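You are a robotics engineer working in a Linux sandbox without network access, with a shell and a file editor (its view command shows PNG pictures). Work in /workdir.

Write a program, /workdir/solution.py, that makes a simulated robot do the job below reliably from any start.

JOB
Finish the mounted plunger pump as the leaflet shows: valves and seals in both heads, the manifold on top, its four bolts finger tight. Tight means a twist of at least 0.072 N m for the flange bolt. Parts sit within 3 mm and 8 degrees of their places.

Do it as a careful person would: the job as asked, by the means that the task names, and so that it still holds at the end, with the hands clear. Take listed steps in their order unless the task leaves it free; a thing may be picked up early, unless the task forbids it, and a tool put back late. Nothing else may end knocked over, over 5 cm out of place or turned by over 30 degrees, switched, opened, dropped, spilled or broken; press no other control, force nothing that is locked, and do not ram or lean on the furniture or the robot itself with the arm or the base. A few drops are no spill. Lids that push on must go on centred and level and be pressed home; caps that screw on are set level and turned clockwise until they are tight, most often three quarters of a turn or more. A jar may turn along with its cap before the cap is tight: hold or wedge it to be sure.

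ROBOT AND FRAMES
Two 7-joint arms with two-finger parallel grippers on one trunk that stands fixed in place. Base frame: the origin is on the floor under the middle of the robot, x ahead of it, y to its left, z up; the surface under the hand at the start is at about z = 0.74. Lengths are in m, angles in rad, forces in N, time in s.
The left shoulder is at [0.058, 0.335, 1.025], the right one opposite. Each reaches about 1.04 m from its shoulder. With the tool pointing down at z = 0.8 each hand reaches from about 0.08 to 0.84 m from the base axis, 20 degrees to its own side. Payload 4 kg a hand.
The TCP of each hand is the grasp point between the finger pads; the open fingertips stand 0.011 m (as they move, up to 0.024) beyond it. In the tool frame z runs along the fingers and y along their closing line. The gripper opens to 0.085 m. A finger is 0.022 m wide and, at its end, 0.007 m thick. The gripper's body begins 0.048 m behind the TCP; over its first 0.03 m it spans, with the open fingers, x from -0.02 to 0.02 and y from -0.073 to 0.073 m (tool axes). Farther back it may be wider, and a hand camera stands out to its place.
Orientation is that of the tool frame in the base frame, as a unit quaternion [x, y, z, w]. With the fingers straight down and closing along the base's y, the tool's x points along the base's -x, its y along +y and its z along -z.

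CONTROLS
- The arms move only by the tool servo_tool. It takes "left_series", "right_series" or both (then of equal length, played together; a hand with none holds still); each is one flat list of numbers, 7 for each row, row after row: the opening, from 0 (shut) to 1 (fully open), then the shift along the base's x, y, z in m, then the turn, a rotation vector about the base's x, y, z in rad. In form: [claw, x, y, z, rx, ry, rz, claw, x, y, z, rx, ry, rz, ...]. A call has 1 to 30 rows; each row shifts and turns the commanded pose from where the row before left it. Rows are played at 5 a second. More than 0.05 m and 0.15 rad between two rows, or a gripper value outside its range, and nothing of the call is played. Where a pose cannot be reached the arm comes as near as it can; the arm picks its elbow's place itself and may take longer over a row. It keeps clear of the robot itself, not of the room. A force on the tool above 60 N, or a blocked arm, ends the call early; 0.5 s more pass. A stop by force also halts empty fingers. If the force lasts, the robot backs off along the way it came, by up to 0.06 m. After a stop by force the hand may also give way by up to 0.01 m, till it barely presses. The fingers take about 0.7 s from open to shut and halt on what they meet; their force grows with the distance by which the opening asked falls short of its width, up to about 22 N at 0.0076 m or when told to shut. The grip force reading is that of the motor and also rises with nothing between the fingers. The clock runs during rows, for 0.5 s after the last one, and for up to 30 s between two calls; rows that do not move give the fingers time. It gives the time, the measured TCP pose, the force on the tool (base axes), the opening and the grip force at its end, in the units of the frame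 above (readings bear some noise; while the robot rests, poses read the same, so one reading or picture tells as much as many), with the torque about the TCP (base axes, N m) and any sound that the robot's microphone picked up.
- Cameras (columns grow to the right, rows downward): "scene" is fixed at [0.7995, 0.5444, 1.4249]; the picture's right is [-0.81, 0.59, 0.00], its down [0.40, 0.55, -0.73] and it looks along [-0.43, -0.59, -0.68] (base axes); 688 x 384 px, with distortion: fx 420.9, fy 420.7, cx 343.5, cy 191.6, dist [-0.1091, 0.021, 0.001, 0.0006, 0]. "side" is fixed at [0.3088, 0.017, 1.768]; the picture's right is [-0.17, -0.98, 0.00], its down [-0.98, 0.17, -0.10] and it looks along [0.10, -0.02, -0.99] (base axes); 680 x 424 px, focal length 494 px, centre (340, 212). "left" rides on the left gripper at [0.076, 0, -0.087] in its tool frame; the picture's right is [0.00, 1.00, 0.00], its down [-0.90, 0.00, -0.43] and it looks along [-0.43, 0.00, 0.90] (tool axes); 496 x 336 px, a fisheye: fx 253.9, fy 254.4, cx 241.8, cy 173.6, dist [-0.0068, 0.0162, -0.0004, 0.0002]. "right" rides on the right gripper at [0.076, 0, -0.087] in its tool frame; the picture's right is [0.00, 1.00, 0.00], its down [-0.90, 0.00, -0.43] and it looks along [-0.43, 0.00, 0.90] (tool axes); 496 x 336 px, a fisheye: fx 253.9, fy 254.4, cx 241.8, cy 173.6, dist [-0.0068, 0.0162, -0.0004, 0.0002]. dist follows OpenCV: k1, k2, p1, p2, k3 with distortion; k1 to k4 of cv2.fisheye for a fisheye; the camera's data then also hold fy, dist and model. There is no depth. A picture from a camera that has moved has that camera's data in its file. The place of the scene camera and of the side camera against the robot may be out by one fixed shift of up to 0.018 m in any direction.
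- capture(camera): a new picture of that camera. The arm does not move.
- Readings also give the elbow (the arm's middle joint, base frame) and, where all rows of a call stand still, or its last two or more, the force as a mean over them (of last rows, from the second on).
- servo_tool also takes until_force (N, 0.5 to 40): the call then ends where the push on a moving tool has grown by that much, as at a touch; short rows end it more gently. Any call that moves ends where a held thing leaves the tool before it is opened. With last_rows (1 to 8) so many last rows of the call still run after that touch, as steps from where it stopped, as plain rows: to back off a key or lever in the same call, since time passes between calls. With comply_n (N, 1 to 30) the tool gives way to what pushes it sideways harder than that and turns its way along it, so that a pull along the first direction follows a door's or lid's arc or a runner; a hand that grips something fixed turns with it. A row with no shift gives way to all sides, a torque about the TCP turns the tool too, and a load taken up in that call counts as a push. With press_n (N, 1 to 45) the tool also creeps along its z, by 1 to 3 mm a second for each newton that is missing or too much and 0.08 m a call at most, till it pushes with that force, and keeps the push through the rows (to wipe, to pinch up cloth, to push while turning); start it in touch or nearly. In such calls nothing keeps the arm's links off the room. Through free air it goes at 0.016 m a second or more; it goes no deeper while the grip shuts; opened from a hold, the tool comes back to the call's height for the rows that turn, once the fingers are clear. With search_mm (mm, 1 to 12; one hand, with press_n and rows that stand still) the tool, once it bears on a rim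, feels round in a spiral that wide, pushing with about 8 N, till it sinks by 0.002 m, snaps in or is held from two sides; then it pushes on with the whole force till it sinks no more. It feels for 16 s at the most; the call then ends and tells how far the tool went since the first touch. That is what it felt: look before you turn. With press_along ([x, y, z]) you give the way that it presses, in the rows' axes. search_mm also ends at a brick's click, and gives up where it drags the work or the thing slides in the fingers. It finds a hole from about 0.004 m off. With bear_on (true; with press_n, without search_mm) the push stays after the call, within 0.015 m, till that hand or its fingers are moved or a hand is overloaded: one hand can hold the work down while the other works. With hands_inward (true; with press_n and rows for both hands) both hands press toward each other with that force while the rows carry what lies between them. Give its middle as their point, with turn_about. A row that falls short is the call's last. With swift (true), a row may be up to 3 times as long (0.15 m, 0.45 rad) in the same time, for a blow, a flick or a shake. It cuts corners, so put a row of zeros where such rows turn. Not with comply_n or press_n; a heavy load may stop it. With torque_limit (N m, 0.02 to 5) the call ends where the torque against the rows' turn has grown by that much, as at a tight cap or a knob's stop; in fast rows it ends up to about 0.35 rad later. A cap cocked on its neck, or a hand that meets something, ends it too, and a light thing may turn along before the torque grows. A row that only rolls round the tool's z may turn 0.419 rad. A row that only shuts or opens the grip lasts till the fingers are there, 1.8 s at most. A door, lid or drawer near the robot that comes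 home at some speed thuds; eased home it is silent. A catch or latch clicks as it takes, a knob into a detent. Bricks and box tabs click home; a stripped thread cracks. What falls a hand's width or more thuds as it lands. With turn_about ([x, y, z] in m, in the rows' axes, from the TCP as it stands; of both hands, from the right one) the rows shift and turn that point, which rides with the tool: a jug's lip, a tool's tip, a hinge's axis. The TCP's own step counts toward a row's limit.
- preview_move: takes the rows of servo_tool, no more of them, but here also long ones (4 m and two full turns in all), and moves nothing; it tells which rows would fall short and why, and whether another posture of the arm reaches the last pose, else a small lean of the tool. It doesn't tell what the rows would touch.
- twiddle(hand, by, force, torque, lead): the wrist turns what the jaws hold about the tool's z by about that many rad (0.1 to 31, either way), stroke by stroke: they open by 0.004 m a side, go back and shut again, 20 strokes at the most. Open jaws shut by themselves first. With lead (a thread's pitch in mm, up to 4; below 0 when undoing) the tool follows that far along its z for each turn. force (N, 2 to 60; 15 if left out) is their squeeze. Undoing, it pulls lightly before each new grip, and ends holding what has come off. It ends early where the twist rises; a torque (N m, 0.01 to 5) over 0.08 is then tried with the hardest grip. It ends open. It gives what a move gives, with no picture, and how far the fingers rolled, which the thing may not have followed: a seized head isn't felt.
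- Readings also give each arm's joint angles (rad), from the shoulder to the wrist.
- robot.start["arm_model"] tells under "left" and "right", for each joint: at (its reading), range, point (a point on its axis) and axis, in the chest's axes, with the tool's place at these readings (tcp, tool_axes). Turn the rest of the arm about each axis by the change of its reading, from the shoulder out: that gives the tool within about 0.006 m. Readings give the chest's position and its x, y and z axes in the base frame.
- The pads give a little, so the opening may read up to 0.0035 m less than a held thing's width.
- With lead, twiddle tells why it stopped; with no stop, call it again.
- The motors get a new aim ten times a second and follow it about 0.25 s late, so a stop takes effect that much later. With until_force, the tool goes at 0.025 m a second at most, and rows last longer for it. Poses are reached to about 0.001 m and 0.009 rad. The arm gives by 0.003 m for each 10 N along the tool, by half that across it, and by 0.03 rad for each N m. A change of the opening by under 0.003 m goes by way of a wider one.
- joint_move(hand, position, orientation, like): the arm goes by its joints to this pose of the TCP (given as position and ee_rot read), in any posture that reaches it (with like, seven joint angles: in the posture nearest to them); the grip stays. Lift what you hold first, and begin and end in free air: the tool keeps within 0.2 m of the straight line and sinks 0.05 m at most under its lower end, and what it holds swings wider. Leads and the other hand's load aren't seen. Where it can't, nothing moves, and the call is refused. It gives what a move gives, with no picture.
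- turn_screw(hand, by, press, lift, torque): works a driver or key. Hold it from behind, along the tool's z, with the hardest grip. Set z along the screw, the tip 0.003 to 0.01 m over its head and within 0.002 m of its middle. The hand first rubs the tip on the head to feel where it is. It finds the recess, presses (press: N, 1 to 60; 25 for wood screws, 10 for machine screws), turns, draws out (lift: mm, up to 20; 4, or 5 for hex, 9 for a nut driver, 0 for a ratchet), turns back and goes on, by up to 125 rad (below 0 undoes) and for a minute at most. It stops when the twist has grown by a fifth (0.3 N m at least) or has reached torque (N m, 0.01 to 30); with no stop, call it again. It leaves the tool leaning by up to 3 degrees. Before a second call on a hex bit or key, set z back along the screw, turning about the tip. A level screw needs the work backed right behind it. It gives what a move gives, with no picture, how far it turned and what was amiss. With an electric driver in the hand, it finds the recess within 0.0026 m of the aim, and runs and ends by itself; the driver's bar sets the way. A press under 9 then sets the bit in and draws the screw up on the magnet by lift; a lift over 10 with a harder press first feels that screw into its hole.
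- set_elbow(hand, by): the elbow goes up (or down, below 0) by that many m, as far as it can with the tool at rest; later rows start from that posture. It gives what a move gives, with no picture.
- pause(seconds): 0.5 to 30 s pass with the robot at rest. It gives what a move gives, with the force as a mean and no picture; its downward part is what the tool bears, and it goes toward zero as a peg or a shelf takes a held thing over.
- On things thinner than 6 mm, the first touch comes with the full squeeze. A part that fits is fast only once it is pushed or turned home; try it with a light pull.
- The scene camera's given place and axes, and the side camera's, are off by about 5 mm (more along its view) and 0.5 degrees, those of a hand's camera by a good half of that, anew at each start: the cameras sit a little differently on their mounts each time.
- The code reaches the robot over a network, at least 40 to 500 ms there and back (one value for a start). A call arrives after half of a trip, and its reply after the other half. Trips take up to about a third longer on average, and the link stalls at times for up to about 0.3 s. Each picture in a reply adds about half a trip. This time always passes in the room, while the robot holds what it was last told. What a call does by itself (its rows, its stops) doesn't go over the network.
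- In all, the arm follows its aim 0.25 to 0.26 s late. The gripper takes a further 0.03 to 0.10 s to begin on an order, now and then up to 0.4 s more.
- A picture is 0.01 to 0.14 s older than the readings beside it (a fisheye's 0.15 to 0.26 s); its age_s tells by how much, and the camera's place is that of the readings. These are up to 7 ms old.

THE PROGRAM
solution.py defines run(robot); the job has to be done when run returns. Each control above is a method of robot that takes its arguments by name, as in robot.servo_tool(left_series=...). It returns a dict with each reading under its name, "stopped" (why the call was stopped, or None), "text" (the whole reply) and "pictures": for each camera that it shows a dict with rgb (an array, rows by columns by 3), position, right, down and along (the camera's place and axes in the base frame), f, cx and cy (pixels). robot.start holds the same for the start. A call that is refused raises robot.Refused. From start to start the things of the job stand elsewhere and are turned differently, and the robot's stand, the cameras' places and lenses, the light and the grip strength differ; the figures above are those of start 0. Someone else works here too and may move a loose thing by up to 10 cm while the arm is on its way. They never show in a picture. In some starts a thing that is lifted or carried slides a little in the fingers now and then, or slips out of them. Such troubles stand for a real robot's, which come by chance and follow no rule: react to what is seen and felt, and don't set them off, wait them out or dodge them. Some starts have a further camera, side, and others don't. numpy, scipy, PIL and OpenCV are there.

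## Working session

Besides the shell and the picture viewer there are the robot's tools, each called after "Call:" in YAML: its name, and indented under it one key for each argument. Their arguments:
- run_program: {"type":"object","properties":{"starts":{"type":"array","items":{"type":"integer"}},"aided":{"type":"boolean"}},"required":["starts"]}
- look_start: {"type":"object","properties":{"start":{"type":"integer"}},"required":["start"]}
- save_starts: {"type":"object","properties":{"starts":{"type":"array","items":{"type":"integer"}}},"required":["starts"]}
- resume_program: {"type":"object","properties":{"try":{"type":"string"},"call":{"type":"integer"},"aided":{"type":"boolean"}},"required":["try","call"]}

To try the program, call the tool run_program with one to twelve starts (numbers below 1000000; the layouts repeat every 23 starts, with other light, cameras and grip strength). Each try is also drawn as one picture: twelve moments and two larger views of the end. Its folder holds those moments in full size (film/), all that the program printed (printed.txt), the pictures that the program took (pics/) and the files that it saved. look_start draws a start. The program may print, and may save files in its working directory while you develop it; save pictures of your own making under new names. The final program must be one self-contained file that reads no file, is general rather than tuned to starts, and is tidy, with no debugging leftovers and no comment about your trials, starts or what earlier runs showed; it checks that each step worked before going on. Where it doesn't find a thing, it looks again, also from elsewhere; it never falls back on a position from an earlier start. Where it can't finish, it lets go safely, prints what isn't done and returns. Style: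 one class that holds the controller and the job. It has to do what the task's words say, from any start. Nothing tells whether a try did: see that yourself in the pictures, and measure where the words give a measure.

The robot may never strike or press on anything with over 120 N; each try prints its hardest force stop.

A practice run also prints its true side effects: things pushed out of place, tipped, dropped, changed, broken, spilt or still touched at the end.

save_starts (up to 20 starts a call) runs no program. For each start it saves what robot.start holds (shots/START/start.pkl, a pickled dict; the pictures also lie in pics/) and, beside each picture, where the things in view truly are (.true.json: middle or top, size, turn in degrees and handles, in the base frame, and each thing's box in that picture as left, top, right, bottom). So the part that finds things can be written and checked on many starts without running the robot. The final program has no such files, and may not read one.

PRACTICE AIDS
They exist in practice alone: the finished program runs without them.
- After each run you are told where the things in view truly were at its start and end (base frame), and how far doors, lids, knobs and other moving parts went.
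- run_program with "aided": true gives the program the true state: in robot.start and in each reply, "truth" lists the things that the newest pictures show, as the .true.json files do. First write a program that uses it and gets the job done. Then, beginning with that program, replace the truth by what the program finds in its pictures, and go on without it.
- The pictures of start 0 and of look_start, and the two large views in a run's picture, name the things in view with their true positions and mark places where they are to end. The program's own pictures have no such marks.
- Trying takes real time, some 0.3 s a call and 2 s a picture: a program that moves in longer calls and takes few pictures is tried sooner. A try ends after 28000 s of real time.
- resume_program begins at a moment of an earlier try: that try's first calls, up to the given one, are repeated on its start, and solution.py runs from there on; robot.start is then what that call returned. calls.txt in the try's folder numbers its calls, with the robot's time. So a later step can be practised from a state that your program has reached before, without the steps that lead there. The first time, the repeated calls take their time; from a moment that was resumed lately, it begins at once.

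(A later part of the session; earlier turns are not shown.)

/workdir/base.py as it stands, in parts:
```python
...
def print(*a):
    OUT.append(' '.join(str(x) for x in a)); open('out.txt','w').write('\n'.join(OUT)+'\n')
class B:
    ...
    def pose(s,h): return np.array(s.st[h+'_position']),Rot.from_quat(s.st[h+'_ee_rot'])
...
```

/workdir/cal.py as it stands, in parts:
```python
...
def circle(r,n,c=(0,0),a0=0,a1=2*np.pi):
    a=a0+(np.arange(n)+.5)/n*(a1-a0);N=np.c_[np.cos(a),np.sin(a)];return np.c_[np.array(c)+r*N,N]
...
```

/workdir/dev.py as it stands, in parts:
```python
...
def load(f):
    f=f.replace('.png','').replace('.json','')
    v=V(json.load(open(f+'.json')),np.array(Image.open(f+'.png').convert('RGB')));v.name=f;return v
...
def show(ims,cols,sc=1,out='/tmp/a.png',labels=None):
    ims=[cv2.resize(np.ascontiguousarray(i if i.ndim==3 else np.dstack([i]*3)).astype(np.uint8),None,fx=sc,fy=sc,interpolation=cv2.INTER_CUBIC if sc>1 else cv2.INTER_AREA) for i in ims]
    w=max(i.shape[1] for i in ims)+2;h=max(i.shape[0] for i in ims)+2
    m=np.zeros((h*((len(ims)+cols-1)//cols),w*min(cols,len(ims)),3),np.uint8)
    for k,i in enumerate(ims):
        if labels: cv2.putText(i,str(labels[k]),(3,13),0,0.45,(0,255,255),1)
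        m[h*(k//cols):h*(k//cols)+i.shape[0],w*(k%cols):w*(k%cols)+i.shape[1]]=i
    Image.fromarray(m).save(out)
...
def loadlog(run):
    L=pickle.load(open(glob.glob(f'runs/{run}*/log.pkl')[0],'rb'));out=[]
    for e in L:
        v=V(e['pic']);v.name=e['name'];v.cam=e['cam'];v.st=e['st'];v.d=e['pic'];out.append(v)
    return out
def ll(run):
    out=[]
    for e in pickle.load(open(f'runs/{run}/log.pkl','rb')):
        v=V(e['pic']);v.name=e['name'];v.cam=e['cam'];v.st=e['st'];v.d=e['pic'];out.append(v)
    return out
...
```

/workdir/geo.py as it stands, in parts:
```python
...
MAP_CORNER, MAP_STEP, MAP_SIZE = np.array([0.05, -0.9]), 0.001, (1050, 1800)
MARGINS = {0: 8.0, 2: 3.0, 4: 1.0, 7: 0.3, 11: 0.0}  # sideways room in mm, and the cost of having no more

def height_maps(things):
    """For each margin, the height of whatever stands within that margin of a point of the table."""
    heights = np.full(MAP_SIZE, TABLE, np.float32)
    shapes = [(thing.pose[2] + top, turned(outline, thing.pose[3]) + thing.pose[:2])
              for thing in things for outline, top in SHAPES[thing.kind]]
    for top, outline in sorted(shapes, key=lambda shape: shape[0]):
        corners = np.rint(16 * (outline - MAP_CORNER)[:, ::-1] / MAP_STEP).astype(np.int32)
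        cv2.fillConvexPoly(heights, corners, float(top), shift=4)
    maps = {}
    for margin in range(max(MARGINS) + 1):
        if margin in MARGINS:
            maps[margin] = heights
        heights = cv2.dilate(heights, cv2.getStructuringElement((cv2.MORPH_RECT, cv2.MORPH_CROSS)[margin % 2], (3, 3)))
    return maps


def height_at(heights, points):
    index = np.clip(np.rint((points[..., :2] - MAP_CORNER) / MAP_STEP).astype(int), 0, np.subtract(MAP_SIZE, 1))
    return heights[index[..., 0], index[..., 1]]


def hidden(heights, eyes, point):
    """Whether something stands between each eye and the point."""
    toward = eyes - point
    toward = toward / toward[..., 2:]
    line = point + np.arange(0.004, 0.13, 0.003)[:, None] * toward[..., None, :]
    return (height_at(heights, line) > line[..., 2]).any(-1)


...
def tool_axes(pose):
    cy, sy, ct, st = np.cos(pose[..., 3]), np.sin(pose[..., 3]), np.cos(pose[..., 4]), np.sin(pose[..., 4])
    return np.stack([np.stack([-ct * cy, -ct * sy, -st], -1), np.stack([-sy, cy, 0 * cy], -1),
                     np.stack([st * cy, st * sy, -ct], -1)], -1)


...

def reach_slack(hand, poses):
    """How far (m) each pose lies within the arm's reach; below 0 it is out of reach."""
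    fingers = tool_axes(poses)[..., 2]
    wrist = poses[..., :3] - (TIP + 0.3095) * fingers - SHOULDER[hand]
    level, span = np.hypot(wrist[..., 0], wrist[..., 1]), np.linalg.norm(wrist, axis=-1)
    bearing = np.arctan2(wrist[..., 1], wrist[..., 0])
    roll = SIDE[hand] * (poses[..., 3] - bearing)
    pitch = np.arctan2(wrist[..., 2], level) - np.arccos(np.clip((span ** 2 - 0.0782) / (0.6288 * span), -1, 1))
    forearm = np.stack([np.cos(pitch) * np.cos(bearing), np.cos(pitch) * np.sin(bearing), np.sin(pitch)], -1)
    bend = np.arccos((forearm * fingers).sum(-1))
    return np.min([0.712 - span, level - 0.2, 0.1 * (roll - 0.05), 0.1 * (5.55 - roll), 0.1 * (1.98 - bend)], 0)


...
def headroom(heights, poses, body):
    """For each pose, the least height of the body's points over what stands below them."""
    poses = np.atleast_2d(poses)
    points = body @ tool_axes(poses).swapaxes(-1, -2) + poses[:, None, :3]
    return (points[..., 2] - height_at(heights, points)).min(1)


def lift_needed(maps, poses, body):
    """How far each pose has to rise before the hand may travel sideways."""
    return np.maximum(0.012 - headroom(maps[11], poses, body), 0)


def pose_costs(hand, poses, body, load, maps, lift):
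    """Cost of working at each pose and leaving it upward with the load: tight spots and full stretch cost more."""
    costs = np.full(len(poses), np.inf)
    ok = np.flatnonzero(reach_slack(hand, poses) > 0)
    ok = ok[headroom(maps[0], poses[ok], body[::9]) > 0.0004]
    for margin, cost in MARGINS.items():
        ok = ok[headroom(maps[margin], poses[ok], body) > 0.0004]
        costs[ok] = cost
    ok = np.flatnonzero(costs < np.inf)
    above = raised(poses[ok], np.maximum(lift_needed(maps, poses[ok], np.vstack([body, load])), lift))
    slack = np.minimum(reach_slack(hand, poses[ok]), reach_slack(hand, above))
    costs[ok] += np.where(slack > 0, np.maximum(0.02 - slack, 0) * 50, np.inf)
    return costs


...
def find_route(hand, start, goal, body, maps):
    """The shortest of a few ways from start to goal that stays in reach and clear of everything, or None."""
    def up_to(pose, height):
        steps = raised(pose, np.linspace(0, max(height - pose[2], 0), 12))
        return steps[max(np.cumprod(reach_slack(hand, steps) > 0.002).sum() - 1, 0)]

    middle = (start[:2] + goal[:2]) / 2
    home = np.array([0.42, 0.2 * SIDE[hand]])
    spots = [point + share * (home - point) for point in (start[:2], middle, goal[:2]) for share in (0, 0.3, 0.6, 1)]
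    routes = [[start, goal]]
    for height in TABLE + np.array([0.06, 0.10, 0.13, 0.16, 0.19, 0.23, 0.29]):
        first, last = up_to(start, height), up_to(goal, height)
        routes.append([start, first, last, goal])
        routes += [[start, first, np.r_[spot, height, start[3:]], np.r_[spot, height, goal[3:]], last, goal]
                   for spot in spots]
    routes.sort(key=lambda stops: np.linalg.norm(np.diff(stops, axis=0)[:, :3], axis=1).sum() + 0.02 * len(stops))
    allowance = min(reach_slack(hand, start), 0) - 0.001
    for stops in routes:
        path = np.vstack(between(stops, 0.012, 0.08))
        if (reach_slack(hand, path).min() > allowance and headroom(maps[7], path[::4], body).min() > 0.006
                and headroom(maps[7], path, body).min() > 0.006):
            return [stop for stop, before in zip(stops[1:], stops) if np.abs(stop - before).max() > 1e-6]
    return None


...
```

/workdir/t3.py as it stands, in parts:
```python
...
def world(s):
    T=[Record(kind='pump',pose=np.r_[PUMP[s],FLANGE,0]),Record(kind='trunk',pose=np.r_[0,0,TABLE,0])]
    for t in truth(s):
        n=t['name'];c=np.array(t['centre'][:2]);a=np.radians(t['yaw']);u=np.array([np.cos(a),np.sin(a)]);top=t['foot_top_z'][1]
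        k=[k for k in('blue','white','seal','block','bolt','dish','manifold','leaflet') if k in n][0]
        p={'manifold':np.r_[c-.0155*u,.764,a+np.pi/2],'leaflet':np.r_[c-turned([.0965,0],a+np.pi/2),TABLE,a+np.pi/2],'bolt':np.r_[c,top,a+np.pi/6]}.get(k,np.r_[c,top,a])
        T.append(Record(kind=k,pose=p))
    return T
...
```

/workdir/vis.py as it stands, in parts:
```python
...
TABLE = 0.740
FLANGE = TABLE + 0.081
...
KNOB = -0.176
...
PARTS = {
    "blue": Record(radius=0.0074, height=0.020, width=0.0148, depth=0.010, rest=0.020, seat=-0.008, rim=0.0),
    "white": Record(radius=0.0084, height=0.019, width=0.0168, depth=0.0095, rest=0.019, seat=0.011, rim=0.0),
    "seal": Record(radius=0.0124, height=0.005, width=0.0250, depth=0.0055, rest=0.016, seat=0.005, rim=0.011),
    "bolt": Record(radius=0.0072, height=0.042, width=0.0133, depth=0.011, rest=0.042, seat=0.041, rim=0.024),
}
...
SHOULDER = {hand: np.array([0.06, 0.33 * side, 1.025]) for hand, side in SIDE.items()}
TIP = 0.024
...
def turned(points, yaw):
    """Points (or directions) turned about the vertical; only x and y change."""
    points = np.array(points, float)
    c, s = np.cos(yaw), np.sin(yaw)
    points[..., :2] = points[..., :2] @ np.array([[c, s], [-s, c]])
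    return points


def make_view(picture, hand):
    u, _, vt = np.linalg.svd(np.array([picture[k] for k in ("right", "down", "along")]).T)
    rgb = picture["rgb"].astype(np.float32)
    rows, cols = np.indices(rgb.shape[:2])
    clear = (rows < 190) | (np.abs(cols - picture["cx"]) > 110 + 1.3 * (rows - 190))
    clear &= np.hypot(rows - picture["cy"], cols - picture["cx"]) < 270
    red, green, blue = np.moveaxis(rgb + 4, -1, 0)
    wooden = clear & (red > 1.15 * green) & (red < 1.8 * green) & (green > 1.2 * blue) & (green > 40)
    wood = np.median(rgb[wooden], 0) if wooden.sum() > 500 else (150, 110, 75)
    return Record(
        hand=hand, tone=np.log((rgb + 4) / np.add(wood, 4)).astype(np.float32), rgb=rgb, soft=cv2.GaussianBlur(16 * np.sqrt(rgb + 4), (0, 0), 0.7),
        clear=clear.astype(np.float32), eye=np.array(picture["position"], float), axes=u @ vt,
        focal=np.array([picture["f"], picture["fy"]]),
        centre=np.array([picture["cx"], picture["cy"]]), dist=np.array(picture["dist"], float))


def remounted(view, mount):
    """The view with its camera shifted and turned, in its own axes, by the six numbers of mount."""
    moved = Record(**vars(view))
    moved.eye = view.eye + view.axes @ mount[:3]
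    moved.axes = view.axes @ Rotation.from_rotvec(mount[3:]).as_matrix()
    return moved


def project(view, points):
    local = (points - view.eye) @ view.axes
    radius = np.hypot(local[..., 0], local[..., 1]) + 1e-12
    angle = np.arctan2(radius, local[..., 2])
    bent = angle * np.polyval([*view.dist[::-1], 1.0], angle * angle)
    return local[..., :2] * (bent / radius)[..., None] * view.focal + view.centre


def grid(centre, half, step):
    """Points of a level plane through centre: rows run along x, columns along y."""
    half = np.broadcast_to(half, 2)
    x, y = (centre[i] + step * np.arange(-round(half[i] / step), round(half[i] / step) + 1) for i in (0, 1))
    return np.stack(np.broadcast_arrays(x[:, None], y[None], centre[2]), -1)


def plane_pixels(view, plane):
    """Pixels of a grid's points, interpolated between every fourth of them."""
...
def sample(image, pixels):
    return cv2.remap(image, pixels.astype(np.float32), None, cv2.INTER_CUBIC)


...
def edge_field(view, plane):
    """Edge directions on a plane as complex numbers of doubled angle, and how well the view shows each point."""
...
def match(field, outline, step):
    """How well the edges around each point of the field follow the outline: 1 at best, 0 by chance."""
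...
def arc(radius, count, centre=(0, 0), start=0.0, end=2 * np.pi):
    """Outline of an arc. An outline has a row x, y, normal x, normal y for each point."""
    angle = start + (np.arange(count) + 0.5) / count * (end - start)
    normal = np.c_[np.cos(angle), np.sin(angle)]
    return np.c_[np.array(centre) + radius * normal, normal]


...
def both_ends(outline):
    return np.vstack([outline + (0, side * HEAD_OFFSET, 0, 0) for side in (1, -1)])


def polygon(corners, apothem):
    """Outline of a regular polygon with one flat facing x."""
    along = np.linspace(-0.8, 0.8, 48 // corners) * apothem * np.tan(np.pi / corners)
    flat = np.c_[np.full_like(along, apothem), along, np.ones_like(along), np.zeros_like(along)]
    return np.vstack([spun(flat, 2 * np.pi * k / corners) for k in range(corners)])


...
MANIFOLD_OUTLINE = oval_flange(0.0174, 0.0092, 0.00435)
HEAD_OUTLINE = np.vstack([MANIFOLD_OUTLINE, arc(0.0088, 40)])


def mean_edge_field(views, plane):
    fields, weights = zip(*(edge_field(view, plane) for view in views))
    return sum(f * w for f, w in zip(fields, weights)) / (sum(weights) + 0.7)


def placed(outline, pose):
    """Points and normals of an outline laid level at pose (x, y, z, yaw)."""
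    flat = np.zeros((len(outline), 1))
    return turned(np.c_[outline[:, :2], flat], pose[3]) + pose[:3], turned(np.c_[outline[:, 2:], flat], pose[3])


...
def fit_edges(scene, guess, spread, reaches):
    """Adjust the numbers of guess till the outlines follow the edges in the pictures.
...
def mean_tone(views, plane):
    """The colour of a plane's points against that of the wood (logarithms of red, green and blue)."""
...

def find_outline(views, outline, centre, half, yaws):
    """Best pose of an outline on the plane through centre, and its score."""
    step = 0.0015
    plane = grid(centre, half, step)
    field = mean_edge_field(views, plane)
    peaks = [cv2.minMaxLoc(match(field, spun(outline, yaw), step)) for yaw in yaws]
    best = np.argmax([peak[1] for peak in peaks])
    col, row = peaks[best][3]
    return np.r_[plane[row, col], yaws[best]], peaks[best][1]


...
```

View /tmp/a.png

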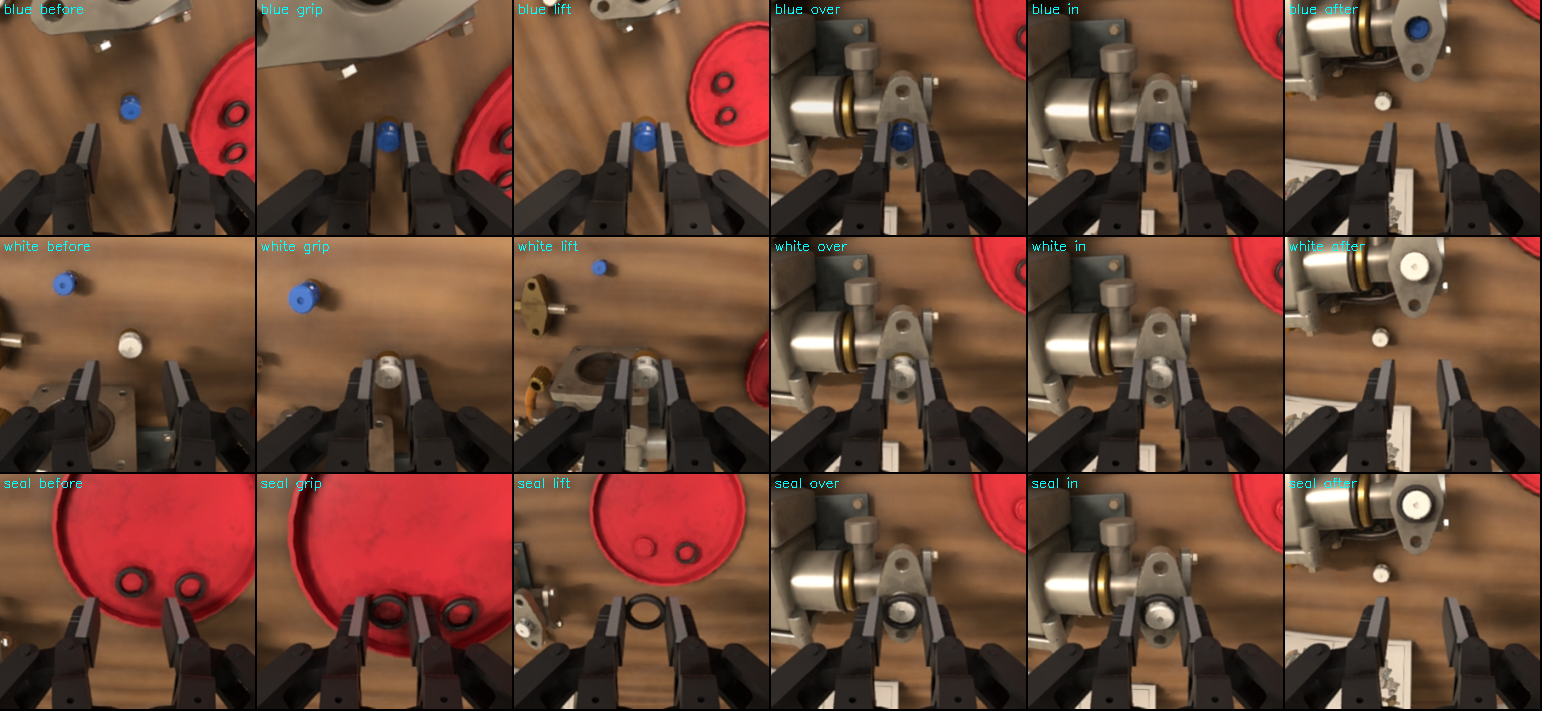

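View /tmp/b.png

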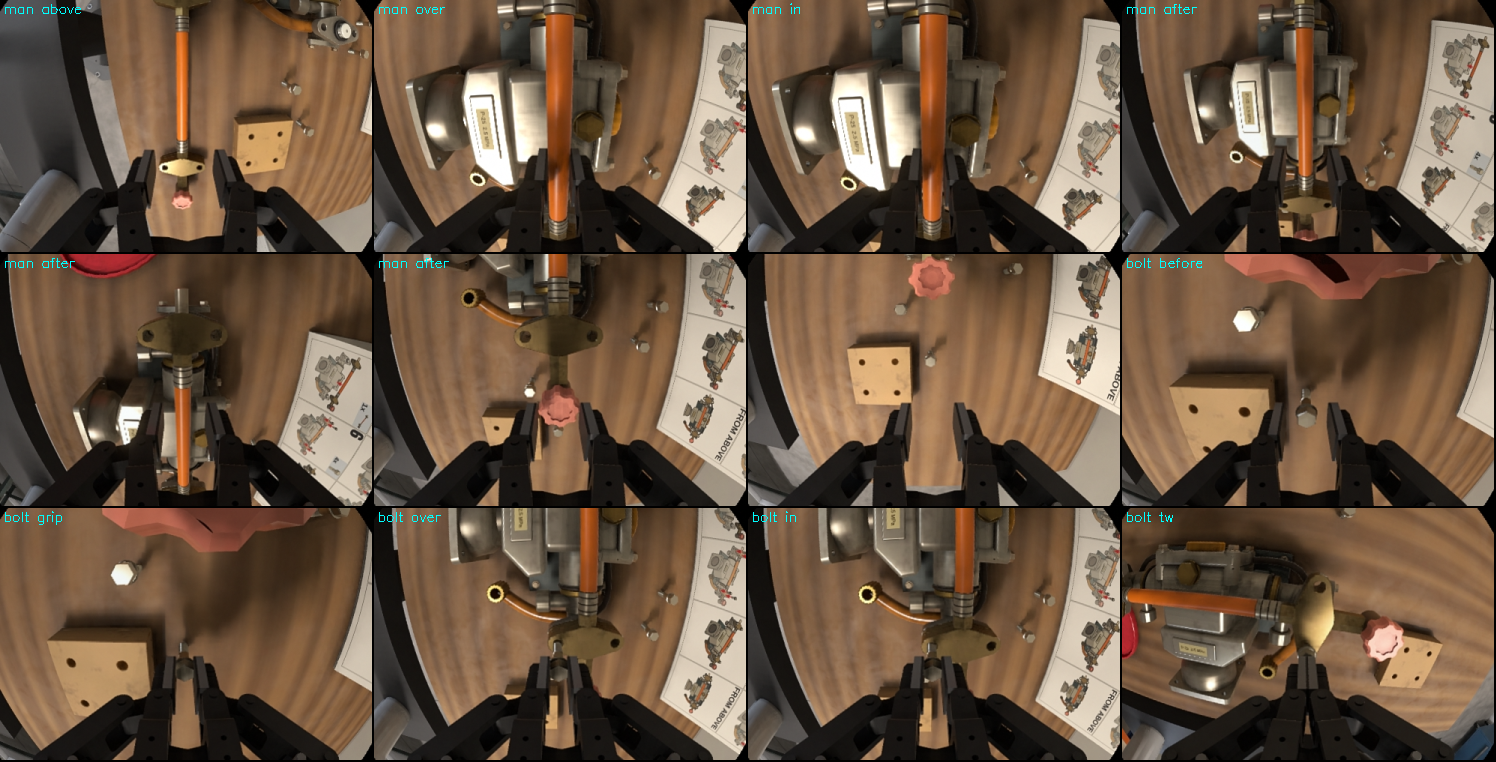

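```bash
cd /workdir; grep -n -i "twiddle" runs/008_start0/calls.txt | cut -c1-260 | head; grep -v "^\[.*short" runs/008_start0/out.txt | cut -c1-260 | tail -32; grep -n "def \|twiddle\|press_n" runs/008_start0/solution.py | cut -c1-200
```

```text
163:163 237.8 s twiddle
165:165 240.4 s twiddle
167:167 243.0 s twiddle
185:185 325.4 s twiddle
187:187 395.7 s twiddle
189:189 432.9 s twiddle
grip t 202.8 p [0.5275, -0.222, 0.7968] F [1.3, 0.3, -0.4] T [0.0, 0.04, -0.02] w 0.0133 g 21.7 stop 
     truth bolt [0.528, -0.221, 0.761] yaw 31.0 tilt 1 [0.74, 0.783]
(6, array([-1. , -0.7,  0.1]))
     truth bolt [0.498, -0.07, 0.871] yaw 29.0 tilt 1 [0.85, 0.893]
touch t 214.6 p [0.4986, -0.071, 0.8997] F [-0.2, -0.3, -0.4] T [0.01, -0.03, 0.0] w 0.0133 g 21.9 stop stopped in row 6 (
     truth bolt [0.498, -0.07, 0.864] yaw 29.0 tilt 1 [0.843, 0.885]
twiddle t 237.8 p [0.4987, -0.07, 0.8955] F [0.8, 0.1, -0.3] T [-0.02, 0.01, 0.03] w 0.0 g 17.7 stop the grip shut on n
   | fingers rolled: 4.538 / strokes: 2 / stopped: the grip shut on nothing
     truth bolt [0.498, -0.071, 0.841] yaw 135.0 tilt 0 [0.819, 0.862]
twiddle t 240.4 p [0.4987, -0.07, 0.8954] F [-1.3, -0.6, 0.7] T [0.0, -0.01, -0.02] w 0.0 g 17.5 stop the jaws are shut,
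   | fingers rolled: 0.0 / strokes: 0 / stopped: the jaws are shut, and hold nothing
     truth bolt [0.498, -0.071, 0.841] yaw 135.0 tilt 0 [0.819, 0.862]
twiddle t 243.0 p [0.4987, -0.07, 0.8954] F [0.5, -0.4, 0.3] T [-0.03, 0.0, 0.01] w 0.0 g 18.1 stop the jaws are shut,
   | fingers rolled: 0.0 / strokes: 0 / stopped: the jaws are shut, and hold nothing
     truth bolt [0.498, -0.071, 0.841] yaw 135.0 tilt 0 [0.819, 0.862]
== bolt
     truth bolt [0.655, -0.04, 0.761] yaw 166.0 tilt 0 [0.74, 0.782]
grip t 252.3 p [0.6554, -0.0403, 0.7978] F [0.3, -0.4, 0.5] T [0.0, 0.01, 0.02] w 0.0133 g 21.6 stop 
     truth bolt [0.655, -0.04, 0.761] yaw 166.0 tilt 0 [0.74, 0.783]
(3, array([-0.1,  0.2,  0.7]))
     truth bolt [0.551, -0.071, 0.87] yaw 149.0 tilt 0 [0.848, 0.891]
touch t 263.0 p [0.5523, -0.0712, 0.8774] F [0.0, 1.5, 0.9] T [0.0, 0.02, 0.0] w 0.0133 g 21.5 stop stopped in row 17 
     truth bolt [0.552, -0.071, 0.841] yaw 149.0 tilt 0 [0.819, 0.862]
twiddle t 325.4 p [0.5514, -0.0708, 0.8743] F [-0.4, 0.9, 0.6] T [-0.02, 0.03, 0.04] w 0.0199 g 0.0 stop 
   | fingers rolled: 16.93 / strokes: 6
     truth bolt [0.552, -0.071, 0.837] yaw -100.0 tilt 0 [0.816, 0.859]
twiddle t 395.7 p [0.5521, -0.0709, 0.8714] F [-0.5, 0.2, -0.7] T [-0.02, 0.01, 0.0] w 0.0199 g 0.1 stop 
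   | fingers rolled: 15.708 / strokes: 6
     truth bolt [0.552, -0.071, 0.834] yaw 80.0 tilt 0 [0.813, 0.855]
twiddle t 432.9 p [0.5523, -0.0713, 0.8714] F [0.0, 0.4, 0.7] T [-0.02, -0.02, -0.04] w 0.0199 g 0.1 stop the twist at the w
   | fingers rolled: 5.166 / strokes: 4 / stopped: the twist at the wrist rose to the torque asked for
     truth bolt [0.552, -0.071, 0.833] yaw 132.0 tilt 0 [0.812, 0.854]
5:def ori(yaw,tilt=0): return Rot.from_euler('z',yaw)*Rot.from_euler('y',-tilt)*DOWN
7:def print(*a):
10:    def __init__(s,robot):
12:    def pose(s,h): return np.array(s.st[h+'_position']),Rot.from_quat(s.st[h+'_ee_rot'])
13:    def call(s,name,**k):
15:    def step(s,h,d,rv=(0,0,0),n=None,claw=None,speed=0.04,hold=0,**k):
21:    def err(s,h,p,R):
23:    def go(s,h,p,R,fix=0,v=False,**k):
29:    def cap(s,c,name=''):
32:    def save(s): pickle.dump(s.log,open('log.pkl','wb'))
33:    def say(s,h,t=''):
35:    def extra(s,r):
37:    def truth(s,name=None):
39:    def down(s,h,p,R,steps=(0.012,0.007,0.003,0.0),v=True,**k):
43:    def show(s,*names):
46:    def settle(s,h,p,R,tol=0.00035,n=6):
51:    def near(s,name,P):
56:def run(robot):
78:            r=b.step(h,[0,0,0],n=3,press_n=3,search_mm=3);b.say(h,'search');b.extra(r);b.cap(h,name+' search');b.near(name,H)
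96:    r=b.step(h,[0,0,0],n=5,press_n=6);b.say(h,'press');b.extra(r);b.cap(h,'man in');b.near('manif',C)
110:            r=b.call('twiddle',hand=h,by=25,lead=1.25,**({'torque':0.12} if H[0]>0.53 else {}));b.say(h,'twiddle');b.extra(r);b.cap(h,'bolt tw');b.near('bolt',H)
```

```bash
cd /workdir; cat > parts.py <<'EOF'


# ---------------------------------------------------------------- the small parts

PART_OUTLINES = {"blue": arc(0.0072, 40), "white": arc(0.0082, 40), "bolt": polygon(6, 0.0065),
                 "seal": np.vstack([arc(0.0124, 40), arc(0.0083, 20)])}


def ramp(values, low, high):
    return np.clip((values - low) / (high - low), 0, 1)


def likeness(kind, tone):
    """How much each tone looks like the top of a part of that kind, from 0 to 1."""
    red, green, blue = np.moveaxis(tone, -1, 0)
    if kind == "blue":
        return ramp(blue - red, 0.8, 1.2)
    if kind == "seal":
        return ramp(-red, 0.1, 0.4)
    grey = ramp(blue - red, 0.05, 0.25) * ramp(blue - red, 1.1, 0.8) * ramp(red - green, 0.1, -0.05)
    return grey * ramp(green, 0.1, 0.45) if kind == "white" else grey


def part_scores(views, kind, plane, heights):
    """For each point of a plane, how well edges and colours fit the top of a part of that kind there."""
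    step = plane[1, 0, 0] - plane[0, 0, 0]
    edges, colour, weights = 0.0, 0.0, 0.3
    for view in views:
        field, weight = edge_field(view, plane)
        weight = weight * in_sight(view, plane, heights)
        edges, weights = edges + weight * field, weights + weight
        colour = colour + weight * likeness(kind, sample(view.tone, plane_pixels(view, plane)))
    radius = PARTS[kind].radius
    distance = np.linalg.norm(grid((0, 0, 0), 0.02, step), axis=-1)
    inside = (distance < radius - 0.001) & (distance > (0.009 if kind == "seal" else 0))
    around = (distance > radius + 0.003) & (distance < radius + 0.007)
    contrast = cv2.filter2D(colour / weights, -1, inside / inside.sum() - 0.7 * around / around.sum())
    outline = arc(0.007, 40) if kind == "bolt" else PART_OUTLINES[kind]
    return np.sqrt(np.maximum(match(edges / weights, outline, step), 0) * np.maximum(contrast, 0))


def in_sight(view, plane, heights):
    """Which points of a plane nothing hides from the view."""
    free = ~hidden(heights, view.eye, plane[::4, ::4])
    return np.repeat(np.repeat(free, 4, 0), 4, 1)[:plane.shape[0], :plane.shape[1]]


def peaks(scores, plane, least):
    """The points of a plane that score best in their neighbourhood, with their scores."""
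    tops = (scores > least) & (scores == cv2.dilate(scores, np.ones((9, 9))))
    return list(zip(plane[tops], scores[tops]))
EOF
sed -i 's/    line = point + np.arange(0.004, 0.13, 0.003)\[:, None\] \* toward\[..., None, :\]/    line = point[..., None, :] + np.arange(0.004, 0.11, 0.006)[:, None] * toward[..., None, :]/' geo.py
cat > t5.py <<'EOF'
exec(open('t3.py').read().split("if __name__")[0]);exec(open('parts.py').read())
import dev,pickle
np.set_printoptions(precision=2,suppress=True,linewidth=200)
for s,q,m in pickle.load(open('cal007.pkl','rb')):
    vs=[remounted(make_view(l.d,l.cam),m[l.cam]) for l in dev.ll(f'007_start{s}') if l.name=='survey']
    T=world(s);H=height_maps([t for t in T if t.kind in('pump','manifold','block','leaflet')])[0]
    t0=time.time()
    for k,P in PARTS.items():
        pl=grid([.55,0,TABLE+P.rest+.001*(k in('blue','white'))],(.3,.65),.0012);sc=part_scores(vs,k,pl,H)
        pk=sorted(peaks(sc,pl,.15),key=lambda p:-p[1]);o=[]
        for p,v in pk[:7]:
            t=min([t for t in T if t.kind in PARTS],key=lambda t:np.linalg.norm(t.pose[:2]-p[:2]));d=np.linalg.norm(t.pose[:2]-p[:2])*1000
            o.append(f'{v:.2f}'+(f'*{d:.0f}' if t.kind==k and d<4 else f'({t.kind[:2]}{d:.0f})' if d<30 else f'{p[:2]}'))
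        print(s,k,*o)
    print(time.time()-t0)
EOF
python3 t5.py
```

```text
1 blue 0.75*1 0.34*2 0.30[0.35 0.18] 0.27[0.36 0.14] 0.27[0.36 0.16] 0.26[0.35 0.18] 0.23[0.36 0.15]
1 white 0.89*1 0.35[ 0.72 -0.59] 0.34[ 0.38 -0.29] 0.34[ 0.38 -0.28] 0.32(bo6) 0.31[0.49 0.1 ] 0.31(bo1)
1 seal 0.85*0 0.84*0 0.38[0.38 0.33] 0.37(bl2) 0.31[0.38 0.54] 0.30[0.38 0.36] 0.30[0.38 0.34]
1 bolt 0.77*0 0.65*2 0.64*1 0.63*2 0.45(wh5) 0.41[ 0.64 -0.06] 0.38[ 0.39 -0.19]
4.856499671936035
2 blue 0.84*1 0.81*1 0.28[0.31 0.12] 0.27[0.31 0.1 ] 0.26[0.3  0.58] 0.21[0.31 0.56] 0.19[ 0.32 -0.06]
2 white 0.91*2 0.90*1 0.35[ 0.7  -0.64] 0.31[ 0.33 -0.57] 0.30[ 0.39 -0.21] 0.30[ 0.33 -0.37] 0.28[0.33 0.12]
2 seal 0.79*1 0.77*1 0.52(bl1) 0.38(bl3) 0.35[0.33 0.27] 0.33(wh2) 0.31[0.33 0.3 ]
2 bolt 0.74*1 0.62*0 0.58*1 0.40[0.34 0.14] 0.40[ 0.59 -0.11] 0.37[ 0.57 -0.14] 0.36[0.34 0.22]
4.495275974273682
3 blue 0.83*1 0.80*2
3 white 0.88*2 0.84*3 0.43(bo6) 0.36[ 0.63 -0.24] 0.30[0.67 0.26] 0.28[0.33 0.26] 0.27[ 0.51 -0.24]
3 seal 0.68*1 0.39(bl3) 0.38(bl3) 0.35(wh1) 0.24[0.39 0.44] 0.23(wh1) 0.23[0.49 0.41]
3 bolt 0.73*1 0.68(bo4) 0.68*2 0.66*3 0.47(wh8) 0.42[0.49 0.29] 0.42(wh11)
4.271031379699707
8 blue 0.81*2 0.78*3 0.24[0.26 0.15] 0.23[0.26 0.16] 0.21[0.25 0.18] 0.20[ 0.27 -0.01] 0.20[0.26 0.61]
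8 white 0.91*0 0.88*2 0.36[ 0.68 -0.59] 0.35[0.7 0.3] 0.34[ 0.28 -0.29] 0.34[ 0.7 -0.1] 0.34[ 0.28 -0.28]
8 seal 0.69*1 0.69*1 0.52(bl2) 0.50(bl0) 0.30[0.28 0.54] 0.30[0.28 0.46] 0.29(wh2)
8 bolt 0.71*2 0.68*2 0.65*2 0.63*2 0.54(wh6) 0.43[0.6 0.1] 0.42[0.29 0.29]
4.574077367782593
14 blue 0.83*1 0.71*3 0.29[0.31 0.22] 0.28[0.31 0.21] 0.20[0.32 0.04] 0.17[0.32 0.05]
14 white 0.86*1 0.36[ 0.7  -0.54] 0.35[ 0.33 -0.44] 0.34*1 0.33[ 0.33 -0.27] 0.33(bo1) 0.33[ 0.33 -0.26]
14 seal 0.76*1 0.75*1 0.54(bl2) 0.38(bl3) 0.32[0.33 0.59] 0.32[0.33 0.37] 0.31[0.33 0.39]
14 bolt 0.72*3 0.68*0 0.63*3 0.45(wh8) 0.42[0.34 0.34] 0.41[0.34 0.23] 0.40[0.34 0.24]
4.988309621810913
17 blue 0.83*1 0.77*0 0.29[0.31 0.27] 0.27[0.31 0.26] 0.25[0.31 0.25] 0.19[0.32 0.09] 0.18[0.32 0.1 ]
17 white 0.91*1 0.90*1 0.36[ 0.34 -0.2 ] 0.36[0.72 0.29] 0.35[ 0.7  -0.49] 0.33[ 0.34 -0.39] 0.31[ 0.33 -0.4 ]
17 seal 0.81*2 0.79*1 0.52(bl3) 0.47(bl2) 0.33[0.33 0.42] 0.32[0.33 0.44] 0.31(wh3)
17 bolt 0.79*2 0.73*1 0.67*1 0.60*1 0.57(wh4) 0.41[0.34 0.39] 0.41[0.34 0.28]
4.542108535766602
```

```bash
cd /workdir; python3 - <<'EOF'
import re
s=open('vis.py').read()
s=s.replace('''def make_view(picture, hand):
''','''def make_view(picture, hand, opening):
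''').replace('''    clear = (rows < 190) | (np.abs(cols - picture["cx"]) > 110 + 1.3 * (rows - 190))
''','''    aside = np.abs(cols - picture["cx"])
    clear = (rows < 190) | (aside > 110 + 1.3 * (rows - 190)) | ((rows < 275) & (aside < 850 * opening - 3))
''').replace('''        hand=hand, tone=np.log((rgb + 4) / np.add(wood, 4)).astype(np.float32), rgb=rgb, soft=cv2.GaussianBlur(16 * np.sqrt(rgb + 4), (0, 0), 0.7),
        clear=clear.astype(np.float32), eye=np.array(picture["position"], float), axes=u @ vt,
        focal=np.array([picture["f"], picture["fy"]]),
''','''        hand=hand, tone=np.log((rgb + 4) / np.add(wood, 4)).astype(np.float32), rgb=rgb,
        soft=cv2.GaussianBlur(16 * np.sqrt(rgb + 4), (0, 0), 0.7), clear=clear.astype(np.float32),
        eye=np.array(picture["position"], float), axes=u @ vt, focal=np.array([picture["f"], picture["fy"]]),
''').replace('''def make_view(''','''def wrapped(angle, period=2 * np.pi):
    return (angle + period / 2) % period - period / 2


def ramp(values, low, high):
    return np.clip((values - low) / (high - low), 0, 1)


def make_view(''').replace('''HEAD_OUTLINE = np.vstack([MANIFOLD_OUTLINE, arc(0.0088, 40)])
''','''HEAD_OUTLINE = np.vstack([MANIFOLD_OUTLINE, arc(0.0088, 40)])
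BLOCK_OUTLINE = np.vstack([polygon(4, 0.045)]
                          + [arc(0.0045, 10, (x, y)) for x in (0.0225, -0.0225) for y in (0.0225, -0.0225)])
''')
open('vis.py','w').write(s)

s=open('geo.py').read()
s=s.replace('''        heights = cv2.dilate(heights, cv2.getStructuringElement((cv2.MORPH_RECT, cv2.MORPH_CROSS)[margin % 2], (3, 3)))
    return maps
''','''        heights = cv2.dilate(heights, cv2.getStructuringElement((cv2.MORPH_RECT, cv2.MORPH_CROSS)[margin % 2], (3, 3)))
    return {**maps, "route": np.maximum(maps[7], LOOSE_TOP), "stop": np.maximum(maps[11], LOOSE_TOP)}
''').replace('''    """For each margin, the height of whatever stands within that margin of a point of the table."""
''','''    """For each margin, the height of whatever stands within that margin of a point of the table.

    The maps for routes and their stops also keep above any place that a loose part could have been moved to.
    """
''').replace('''MARGINS = {0''','''LOOSE_TOP = TABLE + 0.044
MARGINS = {0''').replace('headroom(maps[11], poses, body), 0)','headroom(maps["stop"], poses, body), 0)').replace('''headroom(maps[7], path[::4], body).min() > 0.006
                and headroom(maps[7], path, body)''','''headroom(maps["route"], path[::4], body).min() > 0.006
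                and headroom(maps["route"], path, body)''')
s=s.replace('''def reach_slack(hand, poses):
    """How far (m) each pose lies within the arm's reach; below 0 it is out of reach."""
    fingers = tool_axes(poses)[..., 2]
    wrist = poses[..., :3] - (TIP + 0.3095) * fingers - SHOULDER[hand]
''','''def wrist_offset(hand, poses):
    return poses[..., :3] - (TIP + 0.3095) * tool_axes(poses)[..., 2] - SHOULDER[hand]


def reach_slack(hand, poses):
    """How far (m) each pose lies within the arm's reach; below 0 it is out of reach."""
    fingers, wrist = tool_axes(poses)[..., 2], wrist_offset(hand, poses)
''')
s=s.replace('''def pose_costs(hand, poses, body, load, maps, lift):''','''def pose_costs(hand, poses, body, load, maps):''').replace('''np.maximum(lift_needed(maps, poses[ok], np.vstack([body, load])), lift))''','''lift_needed(maps, poses[ok], np.vstack([body, load])))''')
s=s.replace('''    points = body @ tool_axes(poses).swapaxes(-1, -2) + poses[:, None, :3]
    return (points[..., 2] - height_at(heights, points)).min(1)''','''    points = body @ tool_axes(poses).swapaxes(-1, -2) + poses[:, None, :3]
    return (points[..., 2] - height_at(heights, points)).min(1)''')
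open('geo.py','w').write(s)

s=open('parts.py').read()
s=s.replace('''def ramp(values, low, high):
    return np.clip((values - low) / (high - low), 0, 1)


''','').replace("return ramp(-red, 0.1, 0.4)","return ramp(-red, 0.1, 0.4) * ramp(blue - red, 1.1, 0.8)")
s+='''

def find_parts(views, centre, half, heights):
    """All that looks like a small part standing on the table or in the dish, best first."""
    seen = []
    for kind, part in PARTS.items():
        plane = grid((*centre, TABLE + part.rest + 0.001), half, 0.0012)
        free = height_at(heights, plane) < TABLE + 0.015
        seen += [Record(kind=kind, pose=np.r_[point, 0.0], score=score)
                 for point, score in peaks(free * part_scores(views, kind, plane, heights), plane, 0.3)]
    parts = []
    for part in sorted(seen, key=lambda part: -part.score):
        if all(np.linalg.norm((part.pose - other.pose)[:2]) > 0.014 for other in parts):
            parts.append(part)
    return parts


def locate_part(views, kind, guess, within, heights):
    """Exact pose of the top of a part that all views show within that distance of guess, or None."""
    plane = grid(guess, within + 0.02, 0.0006)
    near = np.linalg.norm(plane - guess[:3], axis=-1) <= within
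    scores = near * part_scores(views, kind, plane, heights)
    if scores.max() < 0.4:
        return None
    outline, peak = PART_OUTLINES[kind], np.unravel_index(scores.argmax(), scores.shape)
    yaw = 0.0
    if kind == "bolt":
        yaw = find_outline(views, outline, plane[peak], 0.012, np.radians(np.arange(0, 60, 5)), 0.0004)[0][3]

    def scene(pose):
        return [(view, *placed(outline, pose)) for view in views]

    spread = [0.002, 0.002, 0.002 if len(views) > 1 else 1e-5, 0.1]
    pose, found = fit_edges(scene, np.r_[plane[peak], yaw], spread, (3, 2, 1.5))
    return pose if min(share.mean() for share in found) > 0.4 else None


# ---------------------------------------------------------------- the pump's and the manifold's ends

def facing_hose(views, pump):
    """The pump's pose, turned half round if need be so that its drive lies along -x."""
    def metal(pose):
        tone = mean_tone(views, grid(pose[:3] + turned([-0.09, 0, 0], pose[3]), 0.02, 0.002))
        return np.mean(tone[..., 2] - tone[..., 0])

    return max((pump, pump + (0, 0, 0, np.pi)), key=metal)


def facing_knob(views, manifold):
    """The manifold's pose, turned half round if need be so that its knob lies along -y."""
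    def knob(pose):
        plane = grid(pose[:3] + turned([0, KNOB, 0.024], pose[3]), 0.024, 0.001)
        return match(mean_edge_field(views, plane), arc(0.0158, 60), 0.001)[20:29, 20:29].max()

    return max((manifold, manifold + (0, 0, 0, np.pi)), key=knob)


def locate_manifold(views, guess, rise):
    """Exact pose of a level manifold near guess whose height may be off by rise, or None."""
    outline = both_ends(MANIFOLD_OUTLINE)

    def scene(pose):
        return [(view, *placed(outline, pose)) for view in views]

    pose, found = fit_edges(scene, guess, [0.004, 0.004, rise, 0.03], (6, 4, 3, 2, 1.5))
    return pose if np.reshape(found, (len(views), 2, -1)).mean(2).max(0).min() > 0.45 else None
'''
open('parts.py','w').write(s)
s=open('vis.py').read()
s=s.replace('''def find_outline(views, outline, centre, half, yaws):
    """Best pose of an outline on the plane through centre, and its score."""
    step = 0.0015
''','''def find_outline(views, outline, centre, half, yaws, step=0.0015):
    """Best pose of an outline on the plane through centre, and its score."""
''')
open('vis.py','w').write(s)
EOF
cat > t6.py <<'EOF'
exec(open('t3.py').read().split("if __name__")[0]);exec(open('parts.py').read())
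import dev,pickle
np.set_printoptions(precision=2,suppress=True,linewidth=200)
for s,q,m in pickle.load(open('cal007.pkl','rb')):
    vs=[remounted(make_view(l.d,l.cam,.03),m[l.cam]) for l in dev.ll(f'007_start{s}') if l.name=='survey']
    T=world(s);M=[t for t in T if t.kind=='manifold'][0].pose
    met=lambda pose:np.mean((lambda t:t[...,2]-t[...,0])(mean_tone(vs, grid(pose[:3] + turned([-0.09, 0, 0], pose[3]), 0.02, 0.002))))
    kn=lambda pose:match(mean_edge_field(vs, grid(pose[:3] + turned([0, KNOB, 0.024], pose[3]), 0.024, 0.001)), arc(0.0158, 60), 0.001)[20:29, 20:29].max()
    kt=lambda pose:mean_tone(vs, grid(pose[:3] + turned([0, KNOB, 0.024], pose[3]), 0.008, 0.001)).mean((0,1))
    fl=np.array([0,0,0,np.pi])
    print(s,np.array([met(q),met(q+fl),kn(M),kn(M+fl)]),kt(M),kt(M+fl),(lambda p:None if p is None else (p-M)*1000)(locate_manifold(vs,M,.0005)))
L=dev.loadlog('005');q,m=pickle.load(open('cal004.pkl','rb'));T=world(0);H=height_maps(T[:1])[0]
for i,k in((0,'blue'),(6,'white'),(12,'seal')):
    v=remounted(make_view(L[i].d,'left',.04),m['left']);t=min([t for t in T if t.kind==k],key=lambda t:np.linalg.norm(t.pose[:2]-L[i].st['left_position'][:2]))
    print(k,(locate_part([v],k,t.pose,.01,H)-t.pose)*1000)
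    v=remounted(make_view(L[i+5].d,'left',.04),m['left']);g=np.r_[q[:2]+[0,.121],FLANGE+PARTS[k].seat,0]
    p=locate_part([v],k,g,.004,H*0);print('  seat',None if p is None else (p-g)*1000,part_scores([v],k,grid(g,.024,.0006),H*0).max())
L=dev.loadlog('004');vs=[remounted(make_view(L[i].d,'right',.04),m['right']) for i in(12,13,14)]
for t in T:
    if t.kind=='bolt':
        for w in([vs[0]],[vs[1]],[vs[2]],vs):
            p=locate_part(w,'bolt',t.pose,.01,H);print(None if p is None else np.r_[(p-t.pose)[:3]*1000,np.degrees(wrapped((p-t.pose)[3],np.pi/3))].round(1),end=' ')
        print()
EOF
python3 t6.py
```

```text
1 [0.32 0.3  0.53 0.03] [0.47 0.43 0.6 ] [-0.06 -0.06 -0.05] [ 0.25  2.33 -0.39  6.93]
2 [ 0.33  0.08  0.54 -0.03] [0.4  0.32 0.51] [0.01 0.05 0.11] [ 0.46 -2.16 -0.43 -1.5 ]
3 [0.35 0.02 0.5  0.04] [0.42 0.3  0.49] [-0.1  -0.13 -0.13] [-0.73  0.79 -0.57 -6.69]
8 [0.34 0.26 0.61 0.03] [0.52 0.38 0.55] [0.03 0.07 0.09] [-0.62 -1.63 -0.59  5.8 ]
14 [0.33 0.03 0.55 0.07] [0.39 0.36 0.53] [0.38 0.61 0.88] [ 1.51  0.5  -0.28  0.14]
17 [0.32 0.41 0.57 0.03] [0.46 0.38 0.58] [-0.14 -0.14 -0.12] [ 2.34 -1.79 -0.59  7.13]
blue [    0.23    -0.36     0.   -2391.12]
  seat [-1.    0.05  0.   -0.01] 0.86039424
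white [   -0.28    -0.3      0.   -1797.69]
  seat [-0.21  0.22  0.   -0.03] 0.7732089
seal [   0.03   -0.52   -0.   1658.05]
  seat [ 0.42 -0.15  0.   -0.02] 0.78484845
[-1.2 -0.5  0.   6. ] [ 1.7 -4.8  0.   0.1] [ 0.9  0.4 -0.   0.6] [ 0.8 -0.4  0.6  3.4] 
[ 2.  -0.9 -0.   3.7] None [ 1.5 -0.5 -0.   3.3] [ 1.2 -0.8  0.3  0.3] 
None None None None 
None None None None 
```

```bash
cd /workdir; cat > t7.py <<'EOF'
exec(open('t3.py').read().split("if __name__")[0]);exec(open('parts.py').read())
import dev,pickle
q,m=pickle.load(open('cal004.pkl','rb'));T=world(0)
def crop(v,P,r=28,sc=5,rings=()):
    c=project(v,P);M=np.array([[sc,0,sc*(r-c[0])],[0,sc,sc*(r-c[1])]]);im=cv2.warpAffine(v.rgb,M,(2*r*sc,2*r*sc),flags=cv2.INTER_CUBIC).clip(0,255)
    for pts in rings:
        for p in project(v,pts)@M[:,:2].T+M[:,2]: cv2.circle(im,tuple(int(x) for x in p),1,(0,255,0),-1)
    return im
ims=[]
L=dev.loadlog('004');B=[t for t in T if t.kind=='bolt']
for i in(12,13,14):
    v=remounted(make_view(L[i].d,'right',.04),m['right'])
    for t in B[:2]: ims.append(crop(v,t.pose[:3]-[0,0,.015],24,5))
for i,k in((25,'blue'),(26,'seal'),(28,'white'),(29,'white')):
    v=remounted(make_view(L[i].d,'left',.04),m['left']);t=min([t for t in T if t.kind==k],key=lambda t:np.linalg.norm(t.pose[:2]-L[i].st['left_position'][:2]));ims.append(crop(v,t.pose[:3]-[0,0,.008],24,5))
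L=dev.ll('008_start0')
for i,c in((33,(243,205)),(41,(243,205)),(34,(243,208)),(35,(243,208)),(42,(243,208)),(43,(243,208))):
    ims.append(cv2.resize(L[i].rgb[c[1]-30:c[1]+30,c[0]-30:c[0]+30],None,fx=4,fy=4,interpolation=cv2.INTER_CUBIC))
L=dev.loadlog('005')
for i in(2,8): ims.append(cv2.resize(L[i].rgb[185:245,213:273],None,fx=4,fy=4,interpolation=cv2.INTER_CUBIC))
dev.show(ims,6,1)
EOF
python3 t7.py
```

```text
(no output)
```

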